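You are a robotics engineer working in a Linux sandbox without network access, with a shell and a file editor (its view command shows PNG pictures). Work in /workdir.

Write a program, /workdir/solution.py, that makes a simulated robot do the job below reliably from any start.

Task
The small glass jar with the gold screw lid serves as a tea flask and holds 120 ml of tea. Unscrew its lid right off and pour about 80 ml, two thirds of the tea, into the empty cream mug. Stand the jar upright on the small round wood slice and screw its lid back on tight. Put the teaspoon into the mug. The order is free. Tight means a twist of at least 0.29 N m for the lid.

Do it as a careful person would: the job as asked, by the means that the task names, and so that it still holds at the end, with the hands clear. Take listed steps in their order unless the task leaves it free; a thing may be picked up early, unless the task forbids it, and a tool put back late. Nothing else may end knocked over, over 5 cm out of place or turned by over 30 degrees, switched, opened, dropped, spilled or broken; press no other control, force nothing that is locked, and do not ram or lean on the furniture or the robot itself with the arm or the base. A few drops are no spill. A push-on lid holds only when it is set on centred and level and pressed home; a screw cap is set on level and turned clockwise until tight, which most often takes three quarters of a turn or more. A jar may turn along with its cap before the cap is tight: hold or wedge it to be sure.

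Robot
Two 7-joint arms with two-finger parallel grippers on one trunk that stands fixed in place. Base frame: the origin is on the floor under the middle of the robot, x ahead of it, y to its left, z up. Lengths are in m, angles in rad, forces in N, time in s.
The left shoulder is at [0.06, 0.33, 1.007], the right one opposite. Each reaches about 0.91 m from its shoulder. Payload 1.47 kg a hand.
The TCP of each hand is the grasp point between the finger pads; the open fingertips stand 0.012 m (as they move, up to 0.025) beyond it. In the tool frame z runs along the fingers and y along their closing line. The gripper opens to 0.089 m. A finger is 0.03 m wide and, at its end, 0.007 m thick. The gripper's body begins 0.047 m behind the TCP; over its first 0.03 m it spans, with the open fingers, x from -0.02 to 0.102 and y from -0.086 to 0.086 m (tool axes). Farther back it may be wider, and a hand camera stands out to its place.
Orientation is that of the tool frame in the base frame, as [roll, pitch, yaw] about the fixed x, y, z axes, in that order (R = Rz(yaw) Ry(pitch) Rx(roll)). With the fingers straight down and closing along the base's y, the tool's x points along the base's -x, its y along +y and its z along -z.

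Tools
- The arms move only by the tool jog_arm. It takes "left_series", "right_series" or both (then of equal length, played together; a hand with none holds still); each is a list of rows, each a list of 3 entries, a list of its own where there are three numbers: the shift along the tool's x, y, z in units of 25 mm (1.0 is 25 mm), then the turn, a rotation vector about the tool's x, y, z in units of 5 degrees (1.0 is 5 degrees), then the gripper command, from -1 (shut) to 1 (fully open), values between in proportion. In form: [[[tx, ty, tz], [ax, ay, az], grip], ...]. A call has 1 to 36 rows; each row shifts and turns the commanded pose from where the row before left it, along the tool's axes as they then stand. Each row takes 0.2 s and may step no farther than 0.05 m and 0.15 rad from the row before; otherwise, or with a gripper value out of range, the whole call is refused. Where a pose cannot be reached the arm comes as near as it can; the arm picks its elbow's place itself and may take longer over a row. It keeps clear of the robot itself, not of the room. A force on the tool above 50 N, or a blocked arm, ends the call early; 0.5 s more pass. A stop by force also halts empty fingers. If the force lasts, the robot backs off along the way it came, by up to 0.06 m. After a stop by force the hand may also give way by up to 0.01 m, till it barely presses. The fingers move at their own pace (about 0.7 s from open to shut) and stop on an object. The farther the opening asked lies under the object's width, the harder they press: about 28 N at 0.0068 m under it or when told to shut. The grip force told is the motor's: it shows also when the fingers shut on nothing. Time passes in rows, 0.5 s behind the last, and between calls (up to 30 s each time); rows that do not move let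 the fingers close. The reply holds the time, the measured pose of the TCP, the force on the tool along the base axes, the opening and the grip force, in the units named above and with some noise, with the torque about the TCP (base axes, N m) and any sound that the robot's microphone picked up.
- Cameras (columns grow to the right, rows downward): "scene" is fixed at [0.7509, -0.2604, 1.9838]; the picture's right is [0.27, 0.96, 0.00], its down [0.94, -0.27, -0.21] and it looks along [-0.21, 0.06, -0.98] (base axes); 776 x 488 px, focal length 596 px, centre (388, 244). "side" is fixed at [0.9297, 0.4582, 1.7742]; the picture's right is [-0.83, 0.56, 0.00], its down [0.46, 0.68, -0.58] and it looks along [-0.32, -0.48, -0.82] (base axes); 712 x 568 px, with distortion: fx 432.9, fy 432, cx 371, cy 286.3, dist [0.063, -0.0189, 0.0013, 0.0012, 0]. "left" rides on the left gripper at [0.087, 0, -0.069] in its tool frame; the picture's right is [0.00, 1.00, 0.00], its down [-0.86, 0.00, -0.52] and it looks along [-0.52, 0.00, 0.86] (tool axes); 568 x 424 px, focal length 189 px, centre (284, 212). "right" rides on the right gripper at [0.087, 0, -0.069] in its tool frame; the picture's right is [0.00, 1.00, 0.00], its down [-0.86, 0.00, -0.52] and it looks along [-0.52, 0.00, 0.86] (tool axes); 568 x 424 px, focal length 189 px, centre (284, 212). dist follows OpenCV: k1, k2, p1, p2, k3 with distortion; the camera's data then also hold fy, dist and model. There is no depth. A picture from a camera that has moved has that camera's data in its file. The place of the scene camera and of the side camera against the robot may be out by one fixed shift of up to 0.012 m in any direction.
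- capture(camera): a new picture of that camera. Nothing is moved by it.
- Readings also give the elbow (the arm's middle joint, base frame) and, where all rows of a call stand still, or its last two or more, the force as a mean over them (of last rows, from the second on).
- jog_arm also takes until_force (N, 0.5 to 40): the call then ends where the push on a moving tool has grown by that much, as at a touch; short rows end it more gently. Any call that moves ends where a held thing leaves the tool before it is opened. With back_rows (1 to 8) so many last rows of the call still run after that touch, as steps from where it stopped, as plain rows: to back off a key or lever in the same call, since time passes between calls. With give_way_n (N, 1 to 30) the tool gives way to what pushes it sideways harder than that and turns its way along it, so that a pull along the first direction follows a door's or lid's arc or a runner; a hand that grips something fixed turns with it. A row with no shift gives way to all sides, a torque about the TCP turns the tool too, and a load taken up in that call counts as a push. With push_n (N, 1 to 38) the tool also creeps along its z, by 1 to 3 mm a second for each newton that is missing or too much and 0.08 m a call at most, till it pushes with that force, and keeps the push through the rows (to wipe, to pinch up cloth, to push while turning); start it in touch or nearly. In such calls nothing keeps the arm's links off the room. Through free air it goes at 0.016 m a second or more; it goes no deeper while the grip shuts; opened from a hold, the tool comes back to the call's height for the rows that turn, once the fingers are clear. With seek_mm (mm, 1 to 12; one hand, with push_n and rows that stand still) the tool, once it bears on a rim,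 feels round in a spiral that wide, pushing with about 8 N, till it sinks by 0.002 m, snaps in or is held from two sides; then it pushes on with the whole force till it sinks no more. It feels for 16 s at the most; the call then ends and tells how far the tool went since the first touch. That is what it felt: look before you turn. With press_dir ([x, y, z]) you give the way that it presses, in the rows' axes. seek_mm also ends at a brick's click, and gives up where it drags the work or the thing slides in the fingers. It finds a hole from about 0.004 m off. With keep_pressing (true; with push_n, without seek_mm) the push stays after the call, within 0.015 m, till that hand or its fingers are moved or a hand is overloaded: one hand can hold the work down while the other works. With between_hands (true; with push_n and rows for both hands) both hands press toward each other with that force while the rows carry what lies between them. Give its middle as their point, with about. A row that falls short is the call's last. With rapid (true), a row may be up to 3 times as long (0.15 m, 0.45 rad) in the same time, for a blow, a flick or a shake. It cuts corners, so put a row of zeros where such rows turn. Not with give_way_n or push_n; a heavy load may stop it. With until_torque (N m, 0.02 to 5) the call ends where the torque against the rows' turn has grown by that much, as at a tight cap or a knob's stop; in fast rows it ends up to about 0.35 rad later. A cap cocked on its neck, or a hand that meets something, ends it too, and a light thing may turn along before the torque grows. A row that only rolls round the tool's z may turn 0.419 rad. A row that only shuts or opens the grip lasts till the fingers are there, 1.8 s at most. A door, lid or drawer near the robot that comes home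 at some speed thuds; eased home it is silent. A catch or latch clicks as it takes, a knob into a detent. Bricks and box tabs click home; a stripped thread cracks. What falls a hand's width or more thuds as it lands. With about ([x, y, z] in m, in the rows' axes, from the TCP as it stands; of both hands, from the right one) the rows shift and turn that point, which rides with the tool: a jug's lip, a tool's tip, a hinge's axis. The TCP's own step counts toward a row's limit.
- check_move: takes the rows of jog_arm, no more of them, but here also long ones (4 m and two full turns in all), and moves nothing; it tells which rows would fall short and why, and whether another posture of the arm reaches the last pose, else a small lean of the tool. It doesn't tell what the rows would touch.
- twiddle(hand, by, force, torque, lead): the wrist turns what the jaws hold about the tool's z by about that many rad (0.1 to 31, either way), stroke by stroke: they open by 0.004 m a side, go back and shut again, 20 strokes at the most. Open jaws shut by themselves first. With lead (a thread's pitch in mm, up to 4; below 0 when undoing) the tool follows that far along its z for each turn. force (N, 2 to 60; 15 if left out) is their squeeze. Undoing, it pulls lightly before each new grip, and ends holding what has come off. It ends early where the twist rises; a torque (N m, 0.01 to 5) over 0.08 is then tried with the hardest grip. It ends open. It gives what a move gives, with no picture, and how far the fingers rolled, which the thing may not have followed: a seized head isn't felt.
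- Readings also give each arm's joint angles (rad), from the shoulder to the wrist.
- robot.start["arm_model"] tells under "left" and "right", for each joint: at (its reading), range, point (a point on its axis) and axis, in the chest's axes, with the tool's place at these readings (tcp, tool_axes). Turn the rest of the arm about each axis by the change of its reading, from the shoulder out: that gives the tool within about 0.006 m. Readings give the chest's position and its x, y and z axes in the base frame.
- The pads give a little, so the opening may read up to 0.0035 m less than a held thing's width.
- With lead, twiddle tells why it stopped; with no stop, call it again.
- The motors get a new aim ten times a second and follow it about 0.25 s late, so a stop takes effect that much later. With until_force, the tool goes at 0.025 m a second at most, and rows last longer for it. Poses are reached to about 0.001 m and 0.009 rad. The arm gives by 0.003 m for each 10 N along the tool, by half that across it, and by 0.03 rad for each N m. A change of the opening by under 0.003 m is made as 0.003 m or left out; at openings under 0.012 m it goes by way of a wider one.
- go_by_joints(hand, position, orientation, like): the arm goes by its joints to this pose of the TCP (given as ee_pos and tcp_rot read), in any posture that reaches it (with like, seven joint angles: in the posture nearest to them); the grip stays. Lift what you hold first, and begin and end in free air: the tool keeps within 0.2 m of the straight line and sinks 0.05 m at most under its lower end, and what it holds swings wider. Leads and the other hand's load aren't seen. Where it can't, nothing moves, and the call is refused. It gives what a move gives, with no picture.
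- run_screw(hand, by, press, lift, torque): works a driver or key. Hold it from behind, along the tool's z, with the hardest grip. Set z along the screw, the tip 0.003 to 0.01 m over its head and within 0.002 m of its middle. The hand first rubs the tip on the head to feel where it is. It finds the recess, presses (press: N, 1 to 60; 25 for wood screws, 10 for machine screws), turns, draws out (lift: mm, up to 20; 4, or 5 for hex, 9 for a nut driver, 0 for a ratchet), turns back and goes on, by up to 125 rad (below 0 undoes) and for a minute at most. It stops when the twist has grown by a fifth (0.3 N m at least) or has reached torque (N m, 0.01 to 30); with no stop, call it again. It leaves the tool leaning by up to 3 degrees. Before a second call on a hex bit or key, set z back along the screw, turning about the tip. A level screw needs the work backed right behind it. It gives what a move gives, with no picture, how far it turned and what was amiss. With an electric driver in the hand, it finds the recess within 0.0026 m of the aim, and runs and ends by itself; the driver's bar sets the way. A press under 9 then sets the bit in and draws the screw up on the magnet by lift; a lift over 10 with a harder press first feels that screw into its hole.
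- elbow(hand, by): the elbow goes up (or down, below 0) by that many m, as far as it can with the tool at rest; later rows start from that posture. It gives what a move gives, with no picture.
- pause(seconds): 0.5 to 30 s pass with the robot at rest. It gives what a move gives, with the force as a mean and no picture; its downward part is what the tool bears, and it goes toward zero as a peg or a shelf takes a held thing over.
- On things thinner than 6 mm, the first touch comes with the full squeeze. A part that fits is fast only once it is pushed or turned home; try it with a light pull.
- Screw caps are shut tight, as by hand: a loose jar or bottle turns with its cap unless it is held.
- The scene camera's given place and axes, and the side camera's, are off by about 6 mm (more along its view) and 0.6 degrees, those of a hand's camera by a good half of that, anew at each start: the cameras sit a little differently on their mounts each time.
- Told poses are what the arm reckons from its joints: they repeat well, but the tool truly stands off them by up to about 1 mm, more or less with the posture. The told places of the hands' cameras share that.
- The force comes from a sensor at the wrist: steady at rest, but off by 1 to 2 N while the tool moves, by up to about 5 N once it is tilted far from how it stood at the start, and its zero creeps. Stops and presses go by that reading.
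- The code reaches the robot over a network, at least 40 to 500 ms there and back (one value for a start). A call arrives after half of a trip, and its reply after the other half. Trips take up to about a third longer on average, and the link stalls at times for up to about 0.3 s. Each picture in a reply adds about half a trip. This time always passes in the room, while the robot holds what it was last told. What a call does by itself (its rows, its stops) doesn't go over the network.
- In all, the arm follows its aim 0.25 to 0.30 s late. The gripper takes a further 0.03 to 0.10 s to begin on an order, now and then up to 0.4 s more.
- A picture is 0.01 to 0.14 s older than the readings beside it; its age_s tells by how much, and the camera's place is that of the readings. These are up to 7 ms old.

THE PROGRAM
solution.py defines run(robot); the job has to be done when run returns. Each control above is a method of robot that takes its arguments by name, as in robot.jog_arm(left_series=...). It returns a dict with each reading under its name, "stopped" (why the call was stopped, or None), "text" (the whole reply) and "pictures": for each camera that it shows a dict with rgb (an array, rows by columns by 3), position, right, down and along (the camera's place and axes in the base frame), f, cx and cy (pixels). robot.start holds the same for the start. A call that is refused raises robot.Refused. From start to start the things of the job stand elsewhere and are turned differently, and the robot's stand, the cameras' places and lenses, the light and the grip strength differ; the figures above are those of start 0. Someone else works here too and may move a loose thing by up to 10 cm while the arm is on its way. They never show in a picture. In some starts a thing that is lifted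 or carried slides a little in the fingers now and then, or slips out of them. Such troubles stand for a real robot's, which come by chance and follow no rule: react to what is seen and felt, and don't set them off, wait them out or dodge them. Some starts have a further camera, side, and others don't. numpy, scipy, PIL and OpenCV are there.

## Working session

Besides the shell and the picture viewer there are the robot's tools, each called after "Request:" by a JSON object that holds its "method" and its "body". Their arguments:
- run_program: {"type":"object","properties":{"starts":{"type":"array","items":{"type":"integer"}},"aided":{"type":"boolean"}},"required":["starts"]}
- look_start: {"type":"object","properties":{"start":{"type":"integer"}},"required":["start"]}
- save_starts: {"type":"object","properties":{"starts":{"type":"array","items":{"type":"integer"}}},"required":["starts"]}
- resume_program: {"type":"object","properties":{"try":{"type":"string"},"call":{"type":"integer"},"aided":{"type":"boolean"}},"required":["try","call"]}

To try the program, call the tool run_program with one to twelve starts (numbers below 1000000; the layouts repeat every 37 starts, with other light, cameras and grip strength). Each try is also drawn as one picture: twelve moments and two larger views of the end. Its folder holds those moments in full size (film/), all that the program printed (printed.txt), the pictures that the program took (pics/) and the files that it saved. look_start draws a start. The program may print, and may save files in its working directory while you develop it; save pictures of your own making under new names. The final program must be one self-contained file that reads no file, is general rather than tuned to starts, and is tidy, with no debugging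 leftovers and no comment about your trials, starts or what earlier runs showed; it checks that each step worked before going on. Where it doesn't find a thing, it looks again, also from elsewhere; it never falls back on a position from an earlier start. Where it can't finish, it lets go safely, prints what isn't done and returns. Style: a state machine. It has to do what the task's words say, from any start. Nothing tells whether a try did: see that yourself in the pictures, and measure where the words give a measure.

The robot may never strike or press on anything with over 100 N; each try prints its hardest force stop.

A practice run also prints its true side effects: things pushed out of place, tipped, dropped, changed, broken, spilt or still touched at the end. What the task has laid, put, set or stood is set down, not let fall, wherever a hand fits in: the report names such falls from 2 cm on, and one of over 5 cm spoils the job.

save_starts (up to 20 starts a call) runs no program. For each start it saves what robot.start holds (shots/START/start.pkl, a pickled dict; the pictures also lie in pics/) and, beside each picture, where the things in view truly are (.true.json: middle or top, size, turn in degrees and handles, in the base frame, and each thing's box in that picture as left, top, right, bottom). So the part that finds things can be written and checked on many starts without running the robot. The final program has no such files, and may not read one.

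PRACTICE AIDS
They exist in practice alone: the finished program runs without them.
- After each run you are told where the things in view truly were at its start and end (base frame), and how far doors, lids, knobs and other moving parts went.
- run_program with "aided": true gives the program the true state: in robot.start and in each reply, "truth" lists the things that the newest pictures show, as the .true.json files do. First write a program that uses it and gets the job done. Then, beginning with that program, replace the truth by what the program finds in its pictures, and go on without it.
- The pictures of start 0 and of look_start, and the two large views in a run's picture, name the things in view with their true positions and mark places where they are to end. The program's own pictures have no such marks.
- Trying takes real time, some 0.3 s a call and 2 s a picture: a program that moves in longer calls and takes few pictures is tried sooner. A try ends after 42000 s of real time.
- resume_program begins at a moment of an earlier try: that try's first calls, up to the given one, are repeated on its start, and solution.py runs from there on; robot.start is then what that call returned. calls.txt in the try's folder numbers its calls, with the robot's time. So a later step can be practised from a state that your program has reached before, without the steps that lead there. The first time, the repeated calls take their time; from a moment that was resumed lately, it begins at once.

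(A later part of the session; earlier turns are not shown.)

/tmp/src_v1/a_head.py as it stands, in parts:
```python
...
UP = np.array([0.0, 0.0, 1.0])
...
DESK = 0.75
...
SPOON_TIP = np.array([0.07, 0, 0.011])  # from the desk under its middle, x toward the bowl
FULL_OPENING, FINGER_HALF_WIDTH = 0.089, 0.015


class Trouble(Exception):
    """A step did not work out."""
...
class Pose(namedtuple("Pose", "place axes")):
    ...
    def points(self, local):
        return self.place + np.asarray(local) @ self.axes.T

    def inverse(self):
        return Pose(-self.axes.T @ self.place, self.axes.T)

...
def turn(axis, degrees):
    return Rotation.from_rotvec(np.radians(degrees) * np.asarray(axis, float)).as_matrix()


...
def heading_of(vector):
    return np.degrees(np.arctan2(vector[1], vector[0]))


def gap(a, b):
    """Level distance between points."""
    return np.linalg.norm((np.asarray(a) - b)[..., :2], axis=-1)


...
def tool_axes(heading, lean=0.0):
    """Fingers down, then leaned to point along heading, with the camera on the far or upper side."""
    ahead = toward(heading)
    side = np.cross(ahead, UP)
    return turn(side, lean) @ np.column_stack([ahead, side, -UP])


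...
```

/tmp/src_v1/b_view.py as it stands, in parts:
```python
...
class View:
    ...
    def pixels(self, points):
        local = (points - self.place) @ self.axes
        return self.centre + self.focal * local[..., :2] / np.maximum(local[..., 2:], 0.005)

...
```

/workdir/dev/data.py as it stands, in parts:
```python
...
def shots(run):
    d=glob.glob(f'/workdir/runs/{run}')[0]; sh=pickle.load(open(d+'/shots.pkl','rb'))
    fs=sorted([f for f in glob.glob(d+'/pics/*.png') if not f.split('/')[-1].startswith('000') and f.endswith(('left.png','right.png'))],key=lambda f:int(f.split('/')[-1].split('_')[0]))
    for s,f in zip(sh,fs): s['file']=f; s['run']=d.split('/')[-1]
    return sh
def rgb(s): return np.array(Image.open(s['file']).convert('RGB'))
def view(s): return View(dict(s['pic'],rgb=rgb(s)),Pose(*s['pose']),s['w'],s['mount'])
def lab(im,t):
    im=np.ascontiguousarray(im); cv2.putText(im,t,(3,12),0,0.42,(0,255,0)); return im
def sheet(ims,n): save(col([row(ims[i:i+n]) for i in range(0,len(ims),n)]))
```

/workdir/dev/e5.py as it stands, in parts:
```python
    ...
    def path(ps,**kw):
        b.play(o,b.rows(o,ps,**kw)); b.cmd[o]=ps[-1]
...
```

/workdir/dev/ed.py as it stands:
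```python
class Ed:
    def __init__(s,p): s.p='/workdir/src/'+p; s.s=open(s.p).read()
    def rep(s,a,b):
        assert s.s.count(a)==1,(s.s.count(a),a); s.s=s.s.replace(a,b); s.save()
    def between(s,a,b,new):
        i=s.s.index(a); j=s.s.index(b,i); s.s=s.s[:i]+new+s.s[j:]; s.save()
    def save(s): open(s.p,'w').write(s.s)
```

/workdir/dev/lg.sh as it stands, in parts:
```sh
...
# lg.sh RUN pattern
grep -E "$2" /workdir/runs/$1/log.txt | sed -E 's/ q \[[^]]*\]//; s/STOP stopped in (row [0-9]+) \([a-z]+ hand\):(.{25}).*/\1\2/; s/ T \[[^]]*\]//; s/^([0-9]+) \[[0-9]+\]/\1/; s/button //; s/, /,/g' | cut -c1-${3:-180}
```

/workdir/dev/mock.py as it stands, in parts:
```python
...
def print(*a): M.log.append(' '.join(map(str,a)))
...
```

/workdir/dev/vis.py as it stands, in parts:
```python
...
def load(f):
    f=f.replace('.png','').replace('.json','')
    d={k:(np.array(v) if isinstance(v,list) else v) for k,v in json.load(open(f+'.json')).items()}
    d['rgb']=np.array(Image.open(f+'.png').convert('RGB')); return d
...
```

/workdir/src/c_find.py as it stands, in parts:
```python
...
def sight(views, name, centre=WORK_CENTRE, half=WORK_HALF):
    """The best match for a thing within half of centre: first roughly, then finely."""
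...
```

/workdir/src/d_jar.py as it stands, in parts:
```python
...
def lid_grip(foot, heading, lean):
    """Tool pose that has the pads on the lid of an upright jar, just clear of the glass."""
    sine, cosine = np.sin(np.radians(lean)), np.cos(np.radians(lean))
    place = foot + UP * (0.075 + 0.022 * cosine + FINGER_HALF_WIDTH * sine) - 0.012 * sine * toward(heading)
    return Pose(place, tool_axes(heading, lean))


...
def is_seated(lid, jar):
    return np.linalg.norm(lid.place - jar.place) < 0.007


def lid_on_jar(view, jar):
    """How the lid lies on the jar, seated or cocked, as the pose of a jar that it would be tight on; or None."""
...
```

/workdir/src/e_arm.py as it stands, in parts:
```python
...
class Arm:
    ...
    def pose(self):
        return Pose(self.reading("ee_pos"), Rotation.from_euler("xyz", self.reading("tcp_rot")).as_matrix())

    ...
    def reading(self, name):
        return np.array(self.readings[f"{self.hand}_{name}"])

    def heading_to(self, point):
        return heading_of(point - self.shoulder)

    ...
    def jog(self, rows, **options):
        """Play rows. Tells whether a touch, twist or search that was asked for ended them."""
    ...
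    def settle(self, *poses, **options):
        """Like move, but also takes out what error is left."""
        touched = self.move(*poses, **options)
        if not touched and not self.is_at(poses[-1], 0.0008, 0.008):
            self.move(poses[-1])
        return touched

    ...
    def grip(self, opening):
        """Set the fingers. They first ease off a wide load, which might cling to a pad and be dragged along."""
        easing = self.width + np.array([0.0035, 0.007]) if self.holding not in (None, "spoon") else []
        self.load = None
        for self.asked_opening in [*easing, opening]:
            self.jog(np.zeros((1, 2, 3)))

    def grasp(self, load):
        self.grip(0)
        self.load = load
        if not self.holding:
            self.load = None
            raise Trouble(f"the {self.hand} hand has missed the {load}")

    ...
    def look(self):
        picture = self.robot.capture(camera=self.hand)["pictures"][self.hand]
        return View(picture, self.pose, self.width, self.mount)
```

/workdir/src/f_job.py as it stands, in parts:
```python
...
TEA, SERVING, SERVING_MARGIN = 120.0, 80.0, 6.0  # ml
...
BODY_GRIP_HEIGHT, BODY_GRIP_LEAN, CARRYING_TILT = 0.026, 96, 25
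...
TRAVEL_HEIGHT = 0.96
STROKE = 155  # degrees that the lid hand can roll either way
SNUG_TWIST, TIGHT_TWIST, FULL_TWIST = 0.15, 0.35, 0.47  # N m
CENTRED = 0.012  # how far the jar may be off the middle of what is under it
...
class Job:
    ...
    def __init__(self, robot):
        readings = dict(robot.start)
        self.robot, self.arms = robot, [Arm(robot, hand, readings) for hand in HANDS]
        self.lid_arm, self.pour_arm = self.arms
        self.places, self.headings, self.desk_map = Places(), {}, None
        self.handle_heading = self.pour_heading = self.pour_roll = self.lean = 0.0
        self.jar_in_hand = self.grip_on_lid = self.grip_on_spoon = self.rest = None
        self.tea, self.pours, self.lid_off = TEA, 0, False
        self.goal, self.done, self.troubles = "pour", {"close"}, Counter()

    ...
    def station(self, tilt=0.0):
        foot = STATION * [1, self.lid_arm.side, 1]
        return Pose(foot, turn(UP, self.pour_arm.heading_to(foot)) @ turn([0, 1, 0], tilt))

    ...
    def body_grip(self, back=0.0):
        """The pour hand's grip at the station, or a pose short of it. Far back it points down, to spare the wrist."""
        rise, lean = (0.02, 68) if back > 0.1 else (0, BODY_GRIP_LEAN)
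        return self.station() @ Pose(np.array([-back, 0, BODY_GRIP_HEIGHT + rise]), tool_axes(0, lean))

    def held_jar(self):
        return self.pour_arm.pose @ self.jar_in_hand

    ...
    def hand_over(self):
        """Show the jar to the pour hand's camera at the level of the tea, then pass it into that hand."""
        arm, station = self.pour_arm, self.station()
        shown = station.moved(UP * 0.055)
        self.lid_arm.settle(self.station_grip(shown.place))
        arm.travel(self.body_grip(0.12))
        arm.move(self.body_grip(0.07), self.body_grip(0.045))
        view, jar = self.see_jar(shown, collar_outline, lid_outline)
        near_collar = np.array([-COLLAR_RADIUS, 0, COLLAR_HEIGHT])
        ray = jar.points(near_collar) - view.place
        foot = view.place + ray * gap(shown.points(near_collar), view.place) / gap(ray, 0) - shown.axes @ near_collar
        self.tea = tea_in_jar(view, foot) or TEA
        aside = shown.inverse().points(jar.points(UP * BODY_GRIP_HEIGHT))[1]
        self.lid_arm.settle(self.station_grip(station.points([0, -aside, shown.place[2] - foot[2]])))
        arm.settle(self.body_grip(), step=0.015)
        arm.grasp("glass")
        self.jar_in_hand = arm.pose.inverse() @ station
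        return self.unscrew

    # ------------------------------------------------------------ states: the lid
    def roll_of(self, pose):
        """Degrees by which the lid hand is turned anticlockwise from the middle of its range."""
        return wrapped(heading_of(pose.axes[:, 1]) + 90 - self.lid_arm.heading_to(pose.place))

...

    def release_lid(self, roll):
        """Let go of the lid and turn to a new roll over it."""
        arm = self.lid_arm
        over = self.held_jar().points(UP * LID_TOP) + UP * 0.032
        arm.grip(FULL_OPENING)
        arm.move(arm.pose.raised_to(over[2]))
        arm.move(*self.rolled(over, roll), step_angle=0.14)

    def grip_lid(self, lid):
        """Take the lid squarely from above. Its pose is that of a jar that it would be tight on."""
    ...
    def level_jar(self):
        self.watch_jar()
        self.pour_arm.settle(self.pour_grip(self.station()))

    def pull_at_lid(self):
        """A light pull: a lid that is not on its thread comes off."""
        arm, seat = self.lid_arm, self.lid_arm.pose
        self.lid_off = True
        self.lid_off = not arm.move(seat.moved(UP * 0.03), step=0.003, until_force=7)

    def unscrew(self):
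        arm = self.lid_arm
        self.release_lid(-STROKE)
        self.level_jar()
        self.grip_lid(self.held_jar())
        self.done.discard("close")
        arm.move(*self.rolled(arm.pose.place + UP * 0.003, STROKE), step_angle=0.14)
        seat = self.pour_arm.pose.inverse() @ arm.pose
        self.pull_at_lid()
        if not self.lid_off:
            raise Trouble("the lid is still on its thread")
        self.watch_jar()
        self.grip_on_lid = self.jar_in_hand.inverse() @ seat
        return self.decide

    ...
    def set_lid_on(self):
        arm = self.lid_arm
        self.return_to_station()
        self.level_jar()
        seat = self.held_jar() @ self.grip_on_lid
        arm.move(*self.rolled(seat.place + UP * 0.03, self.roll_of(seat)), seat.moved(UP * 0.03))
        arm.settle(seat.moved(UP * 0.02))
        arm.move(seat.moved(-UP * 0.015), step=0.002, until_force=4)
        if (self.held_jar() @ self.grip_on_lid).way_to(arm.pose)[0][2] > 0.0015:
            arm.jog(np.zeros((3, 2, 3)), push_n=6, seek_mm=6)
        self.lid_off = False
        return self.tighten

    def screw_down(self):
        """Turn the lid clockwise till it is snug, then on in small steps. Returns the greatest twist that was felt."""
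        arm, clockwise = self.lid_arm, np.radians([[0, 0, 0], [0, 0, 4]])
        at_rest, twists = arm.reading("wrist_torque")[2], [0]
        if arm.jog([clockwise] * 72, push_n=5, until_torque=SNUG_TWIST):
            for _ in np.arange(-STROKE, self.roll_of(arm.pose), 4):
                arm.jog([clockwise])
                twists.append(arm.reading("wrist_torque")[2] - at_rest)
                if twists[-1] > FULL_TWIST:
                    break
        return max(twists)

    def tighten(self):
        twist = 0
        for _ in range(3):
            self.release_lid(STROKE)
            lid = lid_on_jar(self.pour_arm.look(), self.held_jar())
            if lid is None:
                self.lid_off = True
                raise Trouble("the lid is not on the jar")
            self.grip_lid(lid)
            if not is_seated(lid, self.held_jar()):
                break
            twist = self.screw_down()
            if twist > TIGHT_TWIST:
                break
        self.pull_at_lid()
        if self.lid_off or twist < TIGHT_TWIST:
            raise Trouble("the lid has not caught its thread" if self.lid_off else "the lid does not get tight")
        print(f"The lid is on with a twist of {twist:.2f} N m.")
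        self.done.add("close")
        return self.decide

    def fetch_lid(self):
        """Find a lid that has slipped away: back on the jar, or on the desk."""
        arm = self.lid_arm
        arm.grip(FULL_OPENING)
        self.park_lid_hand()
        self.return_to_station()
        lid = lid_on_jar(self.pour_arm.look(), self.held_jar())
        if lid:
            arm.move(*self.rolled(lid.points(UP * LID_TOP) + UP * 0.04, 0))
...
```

View /workdir/runs/029_start13/film.png

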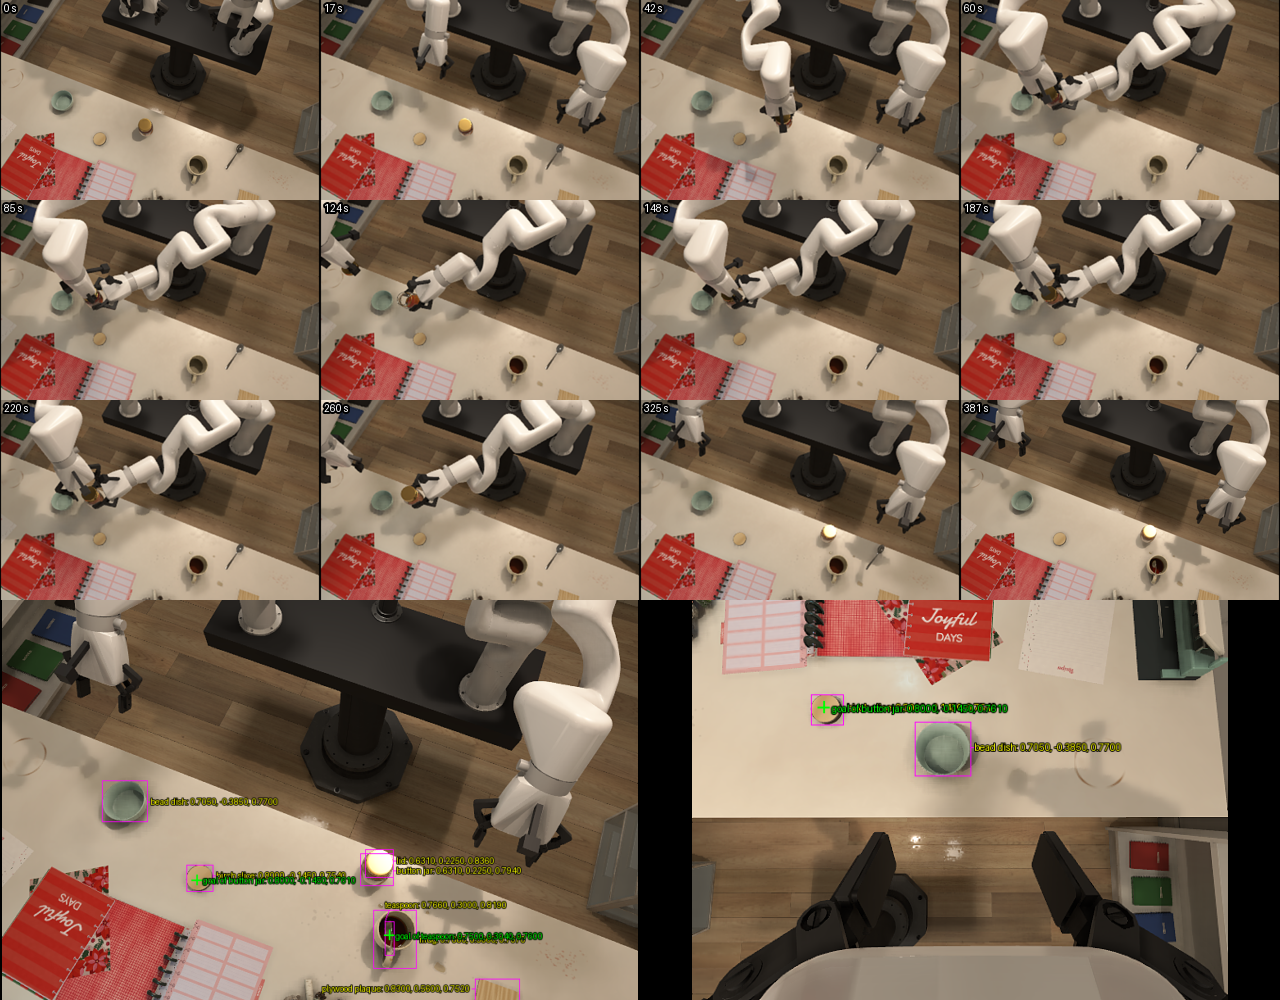

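```bash
cd /workdir && awk '/hand_over/{f=1} f' runs/029_start13/log.txt | sed -E 's/ q \[[^]]*\]//; s/ teaspoon.*//; s/\[[0-9]+\] //; s/stopped in //' | cut -c1-200 | head -100
```

```text
33 49.1 hand_over jog r 10  [0.6787, -0.1813, 1.0842] [-3.14, -0.171, 0.848] F [-0.4, 0.0, -3.1] T [0.0, -0.05, -0.01] w 0.0571 27.8 
34 51.2 hand_over go_ l 0  [0.5869, -0.1039, 0.9757] [-3.136, -1.185, -0.691] F [-0.9, 0.1, 0.0] T [-0.05, -0.08, 0.01] w 0.0887 0.1 
35 53.3 hand_over jog l 7  [0.6456, -0.1514, 0.9563] [0.016, -1.468, 2.433] F [-1.6, 0.2, -0.4] T [-0.1, -0.05, 0.04] w 0.0887 0.2 
36 LOOK hand_over left button jar [0.681, -0.179, 1.029] t1 y153.0 lid [0.681, -0.179, 1.069] t1 y153.0
   SIGHT gold hand_over 2 fit 0.55 d [1.8, 0.8, 1.8] [-3.2, 0.1] err [2.4, -2.8, 1.9]
37 55.2 hand_over jog r 3  [0.6785, -0.1816, 1.0302] [3.138, -0.178, 0.848] F [-0.6, -0.2, -2.5] T [0.03, -0.09, -0.01] w 0.0571 27.7 
38 56.1 hand_over jog r 1  [0.6775, -0.1822, 1.0284] [3.138, -0.178, 0.848] F [-0.5, 0.1, -2.6] T [-0.01, -0.08, 0.0] w 0.0571 28.0 
39 57.5 hand_over jog l 3  [0.6802, -0.1802, 0.9565] [0.054, -1.461, 2.405] F [-1.4, 0.0, 0.1] T [-0.07, -0.01, 0.05] w 0.0887 0.0 
40 58.4 hand_over jog l 1  [0.6805, -0.1795, 0.9552] [-0.059, -1.465, 2.51] F [-1.6, -0.1, -0.3] T [-0.1, -0.04, 0.07] w 0.0887 0.1 
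41 60.3 hand_over jog l 1  [0.6802, -0.1798, 0.9552] [-0.04, -1.468, 2.487] F [-2.3, 0.5, -0.3] T [-0.13, -0.11, 0.01] w 0.0656 27.9 
42 61.4 unscrew jog r 1  [0.6787, -0.1822, 1.0294] [-3.138, -0.175, 0.849] F [-0.2, 0.1, -0.7] T [-0.01, -0.04, 0.0] w 0.0609 0.1 
43 62.2 unscrew jog r 1  [0.6787, -0.1822, 1.0292] [-3.136, -0.175, 0.849] F [-0.3, 0.2, -0.4] T [-0.02, -0.06, -0.01] w 0.0639 0.1 
44 63.3 unscrew jog r 1  [0.6788, -0.1823, 1.0292] [-3.136, -0.175, 0.849] F [-0.1, 0.1, -0.2] T [-0.01, -0.02, 0.0] w 0.0887 0.0 
45 64.4 unscrew jog r 1  [0.678, -0.1827, 1.0527] [-3.138, -0.175, 0.849] F [0.0, -0.3, 0.0] T [0.04, -0.01, 0.0] w 0.0887 0.0 
46 69.9 unscrew jog r 24  [0.68, -0.1802, 1.0531] [-3.138, -0.004, -2.468] F [0.0, -0.1, -0.4] T [0.02, -0.01, 0.01] w 0.0887 0.0 
47 LOOK unscrew left button jar [0.68, -0.18, 0.973] t0 y153.0 lid [0.68, -0.18, 1.013] t0 y153.0
   SIGHT gold unscrew 2 fit 0.60 d [0.1, -0.2, -0.6] [-0.6, -0.3] err [0.1, -0.3, -0.0]
48 71.4 unscrew jog l 1  [0.6792, -0.179, 0.9558] [-0.016, -1.478, 2.463] F [-1.5, 0.2, -0.4] T [-0.1, -0.06, 0.03] w 0.0656 27.8 
49 72.3 unscrew jog r 1  [0.6788, -0.1799, 1.0495] [3.14, 0.009, -2.466] F [-0.1, 0.1, 0.0] T [-0.03, -0.02, 0.0] w 0.0887 0.0 
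50 74.0 unscrew jog r 5 {'until_force': 6} [0.6794, -0.1796, 1.0281] [3.136, 0.0, -2.465] F [-0.2, -0.1, -0.3] T [0.01, -0.05, 0.01] w 0.0887 0.1 
51 74.9 unscrew jog r 1  [0.6793, -0.1796, 1.0292] [-3.135, 0.005, -2.475] F [-0.2, -0.1, -0.2] T [0.01, -0.03, 0.0] w 0.0887 0.1 
52 76.7 unscrew jog r 1  [0.6798, -0.18, 1.0294] [-3.134, 0.007, -2.475] F [0.6, -1.4, 1.3] T [-0.08, 0.01, 0.01] w 0.0575 27.6 
53 84.6 unscrew jog r 36  [0.6796, -0.1799, 1.0327] [-3.138, -0.007, 2.534] F [0.1, 0.1, 0.2] T [-0.05, 0.01, 0.0] w 0.0575 27.7 
54 85.9 unscrew jog r 3  [0.6798, -0.1795, 1.0327] [3.141, -0.003, 2.951] F [0.5, -0.3, -0.3] T [0.06, 0.07, 0.01] w 0.0575 27.6 
55 88.8 unscrew jog r 11 {'until_force': 7} [0.6799, -0.1799, 1.0628] [-3.14, -0.005, 2.95] F [0.3, -0.2, -0.4] T [0.04, 0.04, 0.0] w 0.0575 27.4 
56 LOOK unscrew left button jar [0.68, -0.179, 0.974] t0 y154.0 lid [0.68, -0.179, 1.049] t2 y101.0
   SIGHT gold unscrew 2 fit 0.74 d [-1.5, 0.1, 1.1] [-0.7, -0.3] err [-0.6, -0.1, 1.3]
57 92.2 approach_mug jog r 10  [0.6791, -0.4201, 1.0603] [3.141, -0.003, 2.95] F [0.0, -0.3, -0.2] T [0.05, -0.02, -0.01] w 0.0575 27.6 
58 94.9 approach_mug jog l 6  [0.6611, -0.1643, 0.9736] [3.113, -1.215, -0.663] F [-1.2, 0.0, -2.7] T [-0.06, -0.1, 0.04] w 0.0653 27.5 
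59 101.7 approach_mug jog l 30  [0.5807, 0.3098, 0.8962] [3.129, -0.913, -0.03] F [-1.2, -0.1, -2.4] T [-0.01, -0.1, -0.03] w 0.0653 26.7 
60 LOOK approach_mug left button jar [0.592, 0.309, 0.908] t39 y-164.0 lid [0.68, -0.42, 1.046] t2 y101.0
   SIGHT gold approach_mug 2 fit 0.60 d [-2.0, -0.2, -2.1] [-2.8, -0.1] err [0.0, 0.4, 1.2]
   SIGHT approach_mug mug fit 0.90 [0.751, 0.304] err [1.5, -0.0]
61 105.3 pour jog l 10  [0.6974, 0.3053, 0.8936] [3.131, -0.737, -0.028] F [-0.9, -0.2, -2.4] T [0.01, -0.08, -0.02] w 0.0653 26.7 
62 LOOK pour left button jar [0.71, 0.305, 0.903] t50 y-161.0 lid [0.68, -0.419, 1.046] t2 y101.0
   SIGHT gold pour 2 fit 0.66 d [0.1, -0.1, -0.1] [-0.2, 0.0] err [0.9, -0.3, 1.2]
   SIGHT pour mug fit 0.14 [0.799, 0.471] err [50.2, 167.2]
63 113.0 pour jog l 27  [0.6961, 0.3073, 0.8924] [3.133, -0.693, -0.033] F [-0.9, -0.2, -1.6] T [0.01, -0.1, -0.01] w 0.0653 26.1 
64 114.8 pour jog l 5  [0.607, 0.3093, 0.887] [3.128, -0.588, -0.031] F [-0.5, -0.4, -1.6] T [0.04, -0.05, 0.0] w 0.0653 26.7 
65 LOOK pour left button jar [0.621, 0.309, 0.894] t58 y-157.0 lid [0.68, -0.419, 1.046] t2 y101.0
   SIGHT gold pour 2 fit 0.66 d [0.0, 0.1, 0.2] [0.0, 0.1] err [1.1, -0.3, 1.5]
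   SIGHT pour mug fit 0.81 [0.751, 0.303] err [1.5, -0.7]
The mug holds about 79 ml of the jar's 122 ml.
66 117.9 set_lid_on jog l 8  [0.6236, 0.3093, 0.9161] [3.114, -1.164, -0.019] F [-1.1, -0.1, -1.8] T [-0.03, -0.09, -0.05] w 0.0653 26.6 
67 123.8 set_lid_on jog l 26  [0.6882, -0.1871, 0.9521] [3.113, -1.154, -0.664] F [-1.4, 0.2, -1.8] T [-0.06, -0.12, 0.04] w 0.0653 27.3 
68 125.7 set_lid_on jog l 6  [0.6798, -0.179, 0.9571] [0.092, -1.539, 2.356] F [-1.4, 0.2, -1.7] T [-0.06, -0.02, 0.03] w 0.0653 27.2 
69 LOOK set_lid_on left button jar [0.683, -0.181, 0.961] t7 y155.0 lid [0.68, -0.42, 1.046] t2 y101.0
   SIGHT gold set_lid_on 2 fit 0.62 d [-2.9, -0.0, -12.0] [-6.6, -0.2] err [-1.6, 0.7, 1.6]
70 127.5 set_lid_on jog l 2  [0.6776, -0.1792, 0.9687] [3.018, -1.477, -0.569] F [-1.6, 0.3, -1.8] T [-0.07, -0.07, 0.04] w 0.0653 27.1 
71 128.4 set_lid_on jog l 1  [0.6783, -0.1778, 0.9697] [3.02, -1.478, -0.571] F [-1.7, 0.2, -1.8] T [-0.06, -0.06, 0.06] w 0.0653 27.6 
72 131.9 set_lid_on jog r 13  [0.6822, -0.1796, 1.0624] [3.14, -0.021, 2.95] F [-0.1, 0.2, 0.0] T [-0.02, -0.02, 0.0] w 0.0571 25.9 
73 132.8 set_lid_on jog r 1  [0.6826, -0.1804, 1.0528] [3.14, -0.019, 2.95] F [0.2, -0.2, -0.4] T [0.0, 0.03, 0.01] w 0.0571 26.5 
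74 133.7 set_lid_on jog r 1  [0.6823, -0.1796, 1.0515] [3.14, -0.021, 2.95] F [0.1, 0.2, -0.4] T [-0.04, 0.0, 0.01] w 0.0571 26.0 
75 137.5 set_lid_on jog r 18 {'until_force': 4} [0.682, -0.1798, 1.0275] [-3.14, -0.017, 2.952] F [-0.1, 0.0, -0.3] T [-0.18, -0.13, 0.0] w 0.0571 26.5 STOP row 16 (right hand): the force on the tool 
76 138.6 tighten jog r 1  [0.681, -0.1805, 1.0272] [3.135, -0.023, 2.951] F [0.1, 0.2, -0.2] T [-0.03, 0.01, 0.0] w 0.0598 0.2 
77 140.0 tighten jog r 1  [0.6806, -0.1793, 1.0271] [3.135, -0.023, 2.951] F [0.4, 0.1, -0.2] T [-0.04, 0.06, 0.0] w 0.0639 0.1 
78 141.3 tighten jog r 1  [0.6806, -0.1793, 1.0271] [3.135, -0.023, 2.951] F [0.4, 0.1, -0.2] T [-0.03, 0.05, 0.0] w 0.0887 0.0 
79 142.4 tighten jog r 2  [0.6808, -0.179, 1.0518] [3.135, -0.023, 2.951] F [-0.1, 0.3, -0.3] T [-0.06, -0.04, 0.0] w 0.0887 0.0 
80 143.7 tighten jog r 3  [0.6811, -0.1795, 1.0528] [-3.135, -0.004, 2.941] F [-0.6, 0.4, -0.3] T [-0.06, -0.12, 0.0] w 0.0887 0.0 
81 LOOK tighten left button jar [0.681, -0.18, 0.97] t1 y155.0 lid [0.681, -0.179, 1.013] t1 y94.0
   SIGHT gold tighten 1 fit 0.68 d [1.9, 0.0, 0.4] [-2.1, 0.2] err [1.6, -1.7, 2.6]
   SIGHT gold tighten 1 fit 0.65 d [-1.3, -0.0, -7.5] [-20.7, 0.0] err [1.2, -1.3, 2.7]
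   SIGHT gold tighten 1 fit 0.53 d [-1.4, -1.6, -8.8] [-19.5, -10.4] err [1.4, -3.6, 2.0]
   SIGHT gold tighten 1 fit 0.54 d [0.8, -2.2, -10.3] [-9.1, -15.5] err [2.6, -5.5, 0.9]
   SIGHT gold tighten 1 fit 0.56 d [2.4, -1.5, -10.7] [4.3, -10.3] err [3.1, -5.6, 0.8]
   SIGHT gold tighten 1 fit 0.55 d [2.9, 0.0, -10.9] [8.8, -0.3] err [5.1, -4.3, 0.7]
   SIGHT gold tighten 1 fit 0.54 d [2.2, 1.9, -9.9] [5.0, 12.2] err [4.5, -2.5, 1.4]
   SIGHT gold tighten 1 fit 0.53 d [0.4, 2.5, -10.0] [-7.8, 14.8] err [5.1, -0.5, 1.2]
   SIGHT gold tighten 1 fit 0.54 d [-1.2, 2.0, -8.6] [-18.1, 12.4] err [2.4, -1.4, 2.1]
82 146.4 tighten jog r 1  [0.6812, -0.1808, 1.0464] [-3.14, 0.004, 2.943] F [-0.1, 0.3, -0.3] T [-0.05, -0.03, 0.01] w 0.0887 0.0 
83 147.9 tighten jog r 4 {'until_force': 6} [0.6811, -0.1806, 1.0288] [-3.14, 0.005, 2.941] F [-0.1, -0.2, -0.3] T [0.02, -0.01, 0.01] w 0.0887 0.0 
84 148.8 tighten jog r 1  [0.6816, -0.1803, 1.0276] [-3.14, 0.005, 2.941] F [-0.3, 0.1, -0.1] T [-0.02, -0.05, -0.01] w 0.0887 0.2 
85 150.6 tighten jog r 1  [0.6817, -0.1799, 1.0278] [3.141, 0.005, 2.943] F [0.0, 0.5, 0.2] T [-0.04, -0.02, 0.01] w 0.0571 28.0 
86 157.9 tighten jog r 36 {'push_n': 5, 'until_torque': 0.15} [0.6819, -0.1807, 1.0277] [3.133, -0.005, 1.132] F [-1.2, -1.2, 1.8] T [0.17, -0.2, 0.03] w 0.0571 27.1 STOP row 27 (right hand): the torq
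87 158.8 tighten jog r 1  [0.6817, -0.1811, 1.0254] [3.135, -0.015, 1.087] F [-1.9, -1.0, -0.2] T [0.24, -0.19, 0.58] w 0.0571 27.7 
88 160.5 tighten jog r 11 {'until_force': 7} [0.6822, -0.1813, 1.0316] [3.131, -0.014, 1.089] F [-2.0, -0.9, -2.6] T [0.1, -0.21, 0.37] w 0.0571 28.2 STOP row 5 (right hand): the force on the tool cha
The lid is on with a twist of 0.57 N m.
89 161.9 take_back jog l 1  [0.678, -0.178, 0.9699] [2.913, -1.477, -0.474] F [1.8, 1.7, 1.4] T [-0.47, 0.37, -0.67] w 0.0653 26.9 
90 163.4 take_back jog r 1  [0.6822, -0.1819, 1.0293] [3.13, -0.021, 1.092] F [-2.1, -2.0, -2.0] T [0.02, -0.12, 0.19] w 0.0598 0.0 
91 164.2 take_back jog r 1  [0.6822, -0.183, 1.0292] [3.13, -0.016, 1.087] F [-0.2, -3.3, -2.7] T [-0.01, -0.17, 0.2] w 0.0636 0.1 
92 166.0 take_back jog r 1  [0.6825, -0.1825, 1.0325] [3.131, -0.023, 1.089] F [1.9, 0.4, 3.2] T [0.08, 0.22, -0.08] w 0.0887 0.8 
93 167.0 take_back jog r 1  [0.6818, -0.1808, 1.053] [3.138, -0.003, 1.07] F [-0.1, 0.1, -0.3] T [-0.03, -0.02, 0.01] w 0.0887 0.0 
94 168.8 take_back jog r 6  [0.6809, -0.1787, 1.0543] [3.136, -0.005, 0.234] F [-0.4, 0.2, -0.3] T [-0.05, -0.06, 0.01] w 0.0887 0.0 
95 LOOK take_back left button jar [0.681, -0.18, 0.972] t0 y155.0 lid [0.681, -0.18, 1.014] t0 y-12.0
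   SIGHT gold take_back 2 fit 0.50 d [0.6, 0.2, -0.9] [-4.3, 0.4] err [1.1, -1.8, 1.2]
96 170.3 take_back jog l 1  [0.6752, -0.1752, 0.9693] [3.082, -1.407, -0.632] F [-1.7, 0.4, -1.6] T [-0.03, -0.05, 0.05] w 0.0653 27.2 
97 171.2 take_back jog l 1  [0.6757, -0.1771, 0.97] [3.128, -1.41, -0.677] F [-1.5, 0.3, -1.8] T [-0.06, -0.07, 0.04] w 0.0653 26.8 
98 173.1 take_back jog r 6  [0.6784, -0.1851, 1.0563] [-3.138, -0.349, 0.986] F [2.3, -0.3, -0.6] T [-0.01, -0.01, -0.08] w 0.0884 0.1 
99 175.1 take_back jog r 6 {'until_force': 6} [0.6789, -0.185, 1.0397] [-3.135, -0.349, 0.984] F [0.5, -1.2, 0.8] T [0.14, 0.03, 0.02] w 0.0887 0.1 STOP row 6 (right hand): the force on the tool chang
Trouble in take_back: the fingers met something beside the jar
100 176.3 take_back jog l 1  [0.6746, -0.1756, 0.9681] [3.126, -1.405, -0.679] F [-2.8, 1.4, -4.0] T [-0.25, -0.31, 0.01] w 0.0653 27.7 
101 177.2 take_back jog r 1  [0.6791, -0.1849, 1.0403] [-3.134, -0.351, 0.984] F [0.6, -1.3, 2.1] T [0.14, 0.03, -0.02] w 0.0887 0.5 
102 178.1 take_back jog r 1  [0.6775, -0.1849, 1.0486] [-3.14, -0.347, 0.986] F [-1.3, -1.4, -1.7] T [0.04, -0.23, 0.03] w 0.0884 0.1 
103 180.3 take_back jog r 8  [0.6803, -0.1799, 1.0522] [-3.138, -0.002, 0.236] F [-0.2, 0.1, -1.0] T [-0.01, -0.02, 0.02] w 0.0887 0.0 
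104 LOOK take_back left button jar [0.679, -0.178, 0.972] t5 y155.0 lid [0.681, -0.181, 1.014] t5 y-12.0
   SIGHT gold take_back 2 fit 0.51 d [-0.2, -0.1, 0.1] [0.4, 0.1] err [0.8, -1.8, 0.8]
105 181.9 take_back jog l 1  [0.6751, -0.176, 0.9689] [3.121, -1.417, -0.672] F [-1.8, 0.0, -2.0] T [-0.07, -0.09, 0.1] w 0.0653 26.9 
106 182.8 take_back jog l 1  [0.6761, -0.1755, 0.97] [3.119, -1.417, -0.668] F [-1.5, 0.5, -1.8] T [-0.07, -0.07, 0.03] w 0.0653 27.4 
107 184.7 take_back jog r 6  [0.6793, -0.1826, 1.0565] [3.132, -0.347, 0.986] F [2.6, -0.5, -0.1] T [0.05, -0.04, -0.11] w 0.0884 0.1 
108 186.6 take_back jog r 6 {'until_force': 6} [0.6779, -0.183, 1.0408] [-3.128, -0.349, 0.988] F [-0.1, -0.8, 0.0] T [0.12, -0.04, 0.02] w 0.0887 0.5 STOP row 6 (right hand): the force on the tool ch
```

```bash
cd /workdir && python3 - <<'E'
exec(open('/workdir/dev/data.py').read())
sh=[s for s in shots('029_start13') if s['state'] in('hand_over','unscrew','set_lid_on','tighten','take_back','pour','approach_mug')][:12]
sheet([lab(rgb(s)[0:330,110:460],f"{s['n']} {s['state']}") for s in sh],4)
E
```

```text
(no output)
```

View /tmp/m.png

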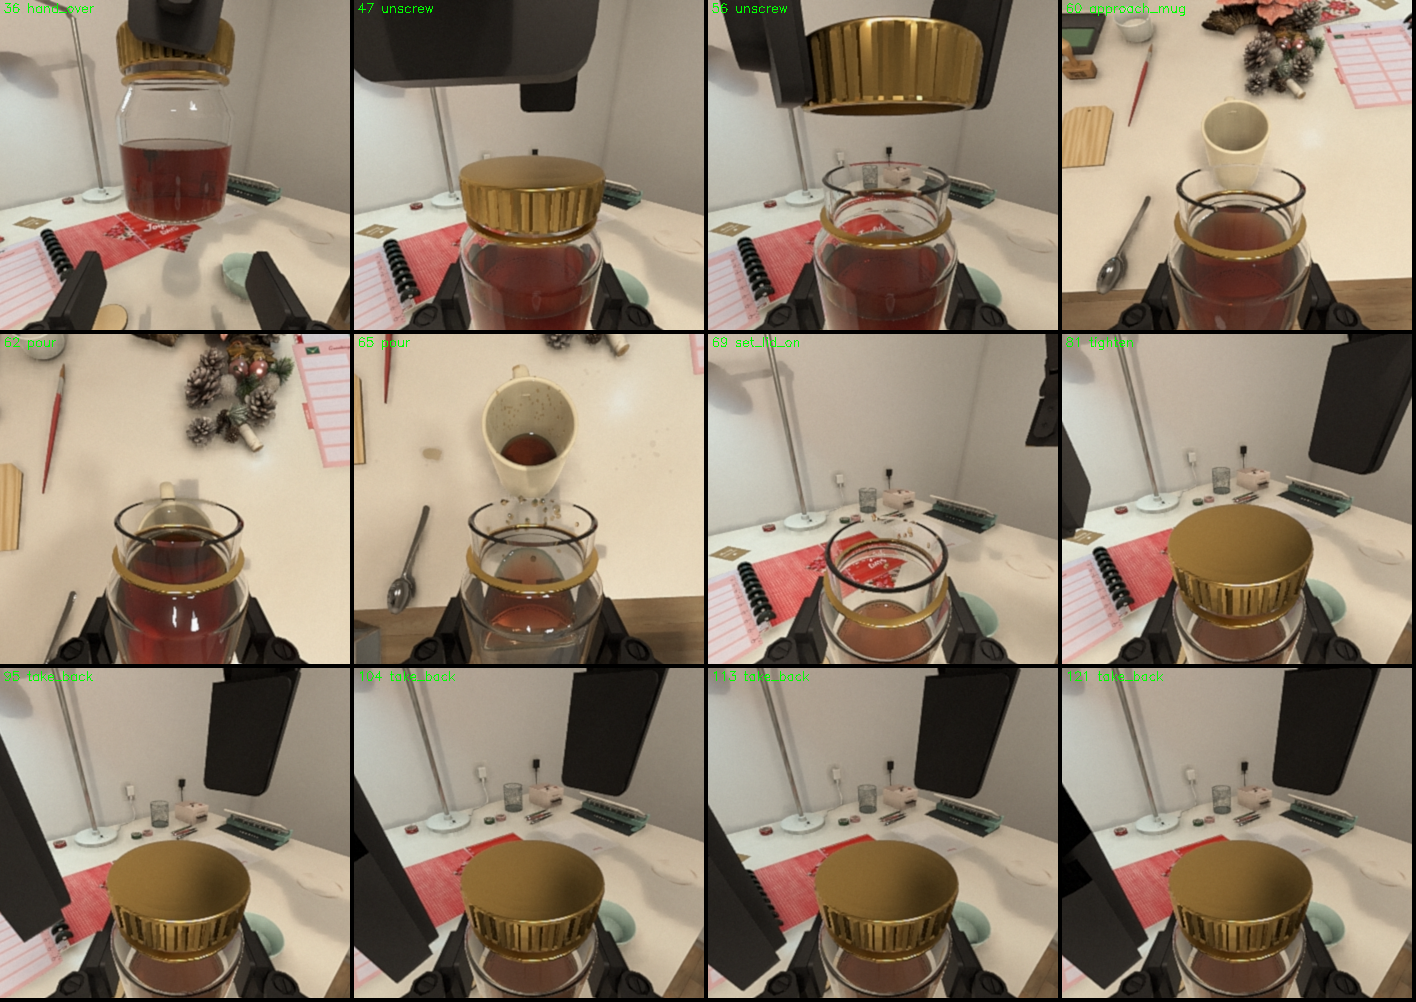

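```bash
cd /workdir && python3 - <<'E'
exec(open('/workdir/dev/data.py').read())
import os,re
C=np.array([0.112,0,-0.065])
nom=Pose(np.array([0,0,BODY_GRIP_HEIGHT]),tool_axes(0,BODY_GRIP_LEAN)).points(C); print(nom)
rows=[]
for d in sorted(glob.glob('runs/0[12]*')):
    if not os.path.exists(d+'/shots.pkl') or d<'runs/016': continue
    try: sh=pickle.load(open(d+'/shots.pkl','rb'))
    except Exception: continue
    t=[s for s in sh if isinstance(s,dict) and s['state']=='tighten' and s.get('jih')]
    b=[s for s in sh if isinstance(s,dict) and s['state']=='take_back']
    if not t or not b or 'lid' not in b[0]['truth']: continue
    c=Pose(*t[0]['jih']).inverse().points(C)-nom; T=b[0]['truth']; T0=t[0]['truth']
    r1=T['lid']['yaw']-T['button jar']['yaw']; r0=T0['lid']['yaw']-T0['button jar']['yaw']
    rows.append((c[0]*1000,c[2]*1000,(r0-r1)%360,(T['lid']['centre'][2]-T['button jar']['centre'][2])*1000,d[5:],t[0]['hand']))
rows.sort(key=lambda r:-(r[0]+0.5*r[1]))
print(len(rows))
for r in rows[:16]+rows[-4:]: print('closer %.1f higher %.1f turned %d dz %.0f %s %s'%r)
A=np.array([r[:4] for r in rows]); print(np.percentile(A,[0,2,10,50,90,98,100],axis=0))
print([r for r in rows if not 235<r[2]<275])
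E
```

```text
[-0.076  0.     0.131]
52
closer 18.8 higher 25.5 turned 106 dz 42 029_start13 left
closer 8.2 higher 10.8 turned 262 dz 40 019_start42 right
closer 6.7 higher 8.0 turned 255 dz 40 018_start0 left
closer 4.8 higher 11.1 turned 266 dz 40 023_start93 left
closer 5.4 higher 9.6 turned 266 dz 40 020_start49 left
closer 6.5 higher 6.2 turned 266 dz 40 019_start35 left
closer 5.9 higher 5.7 turned 265 dz 40 026_start94 left
closer 5.2 higher 6.6 turned 264 dz 40 023_start19 left
closer 5.3 higher 3.3 turned 266 dz 39 019_start25 right
closer 3.7 higher 4.1 turned 265 dz 40 020_start19 left
closer 4.2 higher 1.6 turned 261 dz 40 023_start30 left
closer 2.9 higher 2.7 turned 255 dz 40 018_start40 right
closer 2.1 higher 4.2 turned 255 dz 40 018_start48 right
closer 1.4 higher 5.5 turned 262 dz 40 020_start34 left
closer 2.1 higher 3.5 turned 264 dz 40 020_start27 left
closer 0.1 higher 7.4 turned 265 dz 40 019_start59 left
closer -0.8 higher -2.7 turned 265 dz 40 024_start28 left
closer -1.7 higher -1.3 turned 262 dz 40 023_start33 left
closer -0.9 higher -4.7 turned 266 dz 40 020_start36 left
closer -2.1 higher -4.5 turned 265 dz 40 020_start58 left
[[  -3.116   -4.661    0.    -212.   ]
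 [  -2.082   -4.449  107.26  -206.32 ]
 [  -0.752   -1.924  254.1     40.   ]
 [   1.19     0.99   265.      40.   ]
 [   5.381    7.277  266.      40.   ]
 [   8.154   11.127  356.18    41.   ]
 [  18.845   25.456  359.      42.   ]]
[(np.float64(18.845337758055024), np.float64(25.456423664063504), 106.0, 42.000000000000036, '029_start13', 'left'), (np.float64(2.46480693194967), np.float64(0.6987906368579877), 0.0, -172.99999999999994, '024_start19', 'left'), (np.float64(2.017603456324263), np.float64(-0.10392709847448223), 169.0, -211.99999999999997, '025_start19', 'left'), (np.float64(0.24741862964533512), np.float64(0.21144684852972273), 359.0, -206.99999999999997, '024_start29', 'left'), (np.float64(-0.20445589188476665), np.float64(-0.2196620801139526), 358.0, -168.99999999999991, '024_start30', 'left')]
```

```bash
cd /workdir && python3 - <<'E'
exec(open('dev/ed.py').read())
e=Ed('f_job.py')
e.rep('''STROKE = 155  # degrees that the lid hand can roll either way
''','''STROKE, SHORT_STROKE = 155, 40  # degrees that the lid hand can roll either way, with and without room to pass
LEAST_THREAD = 200  # degrees; a twist that rises sooner is not that of a tight lid
''')
e.rep('''        self.tea, self.pours, self.lid_off = TEA, 0, False
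''','''        self.tea, self.pours, self.lid_off, self.screwed = TEA, 0, False, LEAST_THREAD
''')
e.rep('''        arm.settle(self.body_grip(), step=0.015)
        arm.grasp("glass")
        self.jar_in_hand = arm.pose.inverse() @ station
        return self.unscrew
''','''        self.grip_glass()
        return self.unscrew

    def grip_glass(self):
        self.pour_arm.settle(self.body_grip(), step=0.015)
        self.pour_arm.grasp("glass")
        self.jar_in_hand = self.pour_arm.pose.inverse() @ self.station()
''')
e.rep('''    def release_lid(self, roll):''','''    def is_cramped(self):
        """Whether the jar has slid so near the pour hand's camera that a finger can't pass between them."""
        return gap(self.jar_in_hand.inverse().points(CAMERA_CORNER), 0) < 0.069

    def first_roll(self):
        """Where a clockwise stroke begins. A short one keeps the fingers on either side of that camera."""
        foot = self.station().place
        abreast = self.pour_arm.heading_to(foot) - self.lid_arm.heading_to(foot)
        return abreast + SHORT_STROKE if self.is_cramped() else STROKE

    def release_lid(self, roll):''')
e.rep('''        self.level_jar()
        seat = self.held_jar() @ self.grip_on_lid
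''','''        self.level_jar()
        if self.is_cramped():
            spin = turn(UP, self.first_roll() - self.roll_of(self.held_jar() @ self.grip_on_lid))
            self.grip_on_lid = Pose(np.zeros(3), spin) @ self.grip_on_lid
        seat = self.held_jar() @ self.grip_on_lid
''')
e.rep('''        self.lid_off = False
        return self.tighten
''','''        self.lid_off, self.screwed = False, 0
        return self.tighten
''')
e.between('    def screw_down(self):','    def fetch_lid','''    def screw_down(self):
        """Turn the lid clockwise till it is snug, then on in small steps. Returns the greatest twist that was felt."""
        arm, step = self.lid_arm, 4
        clockwise, stroke = np.radians([[0, 0, 0], [0, 0, step]]), 2 * SHORT_STROKE if self.is_cramped() else 288
        roll, at_rest, twists = self.roll_of(arm.pose), arm.reading("wrist_torque")[2], [0]
        if arm.jog([clockwise] * (stroke // step), push_n=5, until_torque=SNUG_TWIST):
            for _ in np.arange(-STROKE, self.roll_of(arm.pose), step):
                arm.jog([clockwise])
                twists.append(arm.reading("wrist_torque")[2] - at_rest)
                if twists[-1] > FULL_TWIST:
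                    break
        self.screwed += roll - self.roll_of(arm.pose)
        return max(twists)

    def tighten(self):
        twist = 0
        for _ in range(1 if self.is_cramped() else 3):
            self.release_lid(self.first_roll())
            lid = lid_on_jar(self.pour_arm.look(), self.held_jar())
            if lid is None:
                self.lid_off = True
                raise Trouble("the lid is not on the jar")
            self.grip_lid(lid)
            if not is_seated(lid, self.held_jar()):
                break
            twist = self.screw_down()
            if twist > TIGHT_TWIST:
                break
        self.pull_at_lid()
        if self.lid_off:
            raise Trouble("the lid has not caught its thread")
        if self.is_cramped() or self.screwed < LEAST_THREAD:
            return self.renew_grip
        if twist < TIGHT_TWIST:
            raise Trouble("the lid does not get tight")
        print(f"The lid is on by {self.screwed:.0f} degrees, with a twist of {twist:.2f} N m.")
        self.done.add("close")
        return self.decide

    def renew_grip(self):
        """While the jar hangs on its lid, grip the glass afresh. A lid that stuck with room to turn is redone."""
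        after = self.decide if self.is_cramped() else self.unscrew
        self.troubles[self.goal] += 1
        self.lid_arm.load = "jar"
        self.pour_arm.grip(FULL_OPENING)
        foot = self.station().place
        self.lid_arm.settle(lid_grip(foot + UP * 0.002, heading_of(self.lid_arm.pose.axes[:, 0]), 0))
        self.grip_glass()
        return after

''')
e=Ed('a_head.py')
e.rep('''FULL_OPENING, FINGER_HALF_WIDTH = 0.089, 0.015
''','''FULL_OPENING, FINGER_HALF_WIDTH = 0.089, 0.015
CAMERA_CORNER = np.array([0.112, 0, -0.065])  # the outer front edge of a hand's camera, in tool axes
''')
E
python3 - <<'E'
exec(open('/workdir/dev/data.py').read())
sh=[s for s in shots('029_start19') if s['state']=='right_jar'][:6]
ims=[]
for s in sh:
    im=rgb(s).copy(); v=view(s)
    for p in ([0.502,-0.57,0.783],[0.73,-0.328,0.783]): cv2.circle(im,tuple(v.pixels(np.array(p)).astype(int).tolist()),4,(0,255,255),1)
    ims.append(lab(im,str(s['n'])))
sheet(ims[2:5],3)
print(sight([view(s) for s in sh[:4]],'fallen jar',np.array([0.73,-0.33,DESK]),0.05))
E
```

```text
Sighting(fit=np.float64(0.6984665606970714), place=array([ 0.73 , -0.324,  0.75 ]), heading=np.float64(75.0))
```

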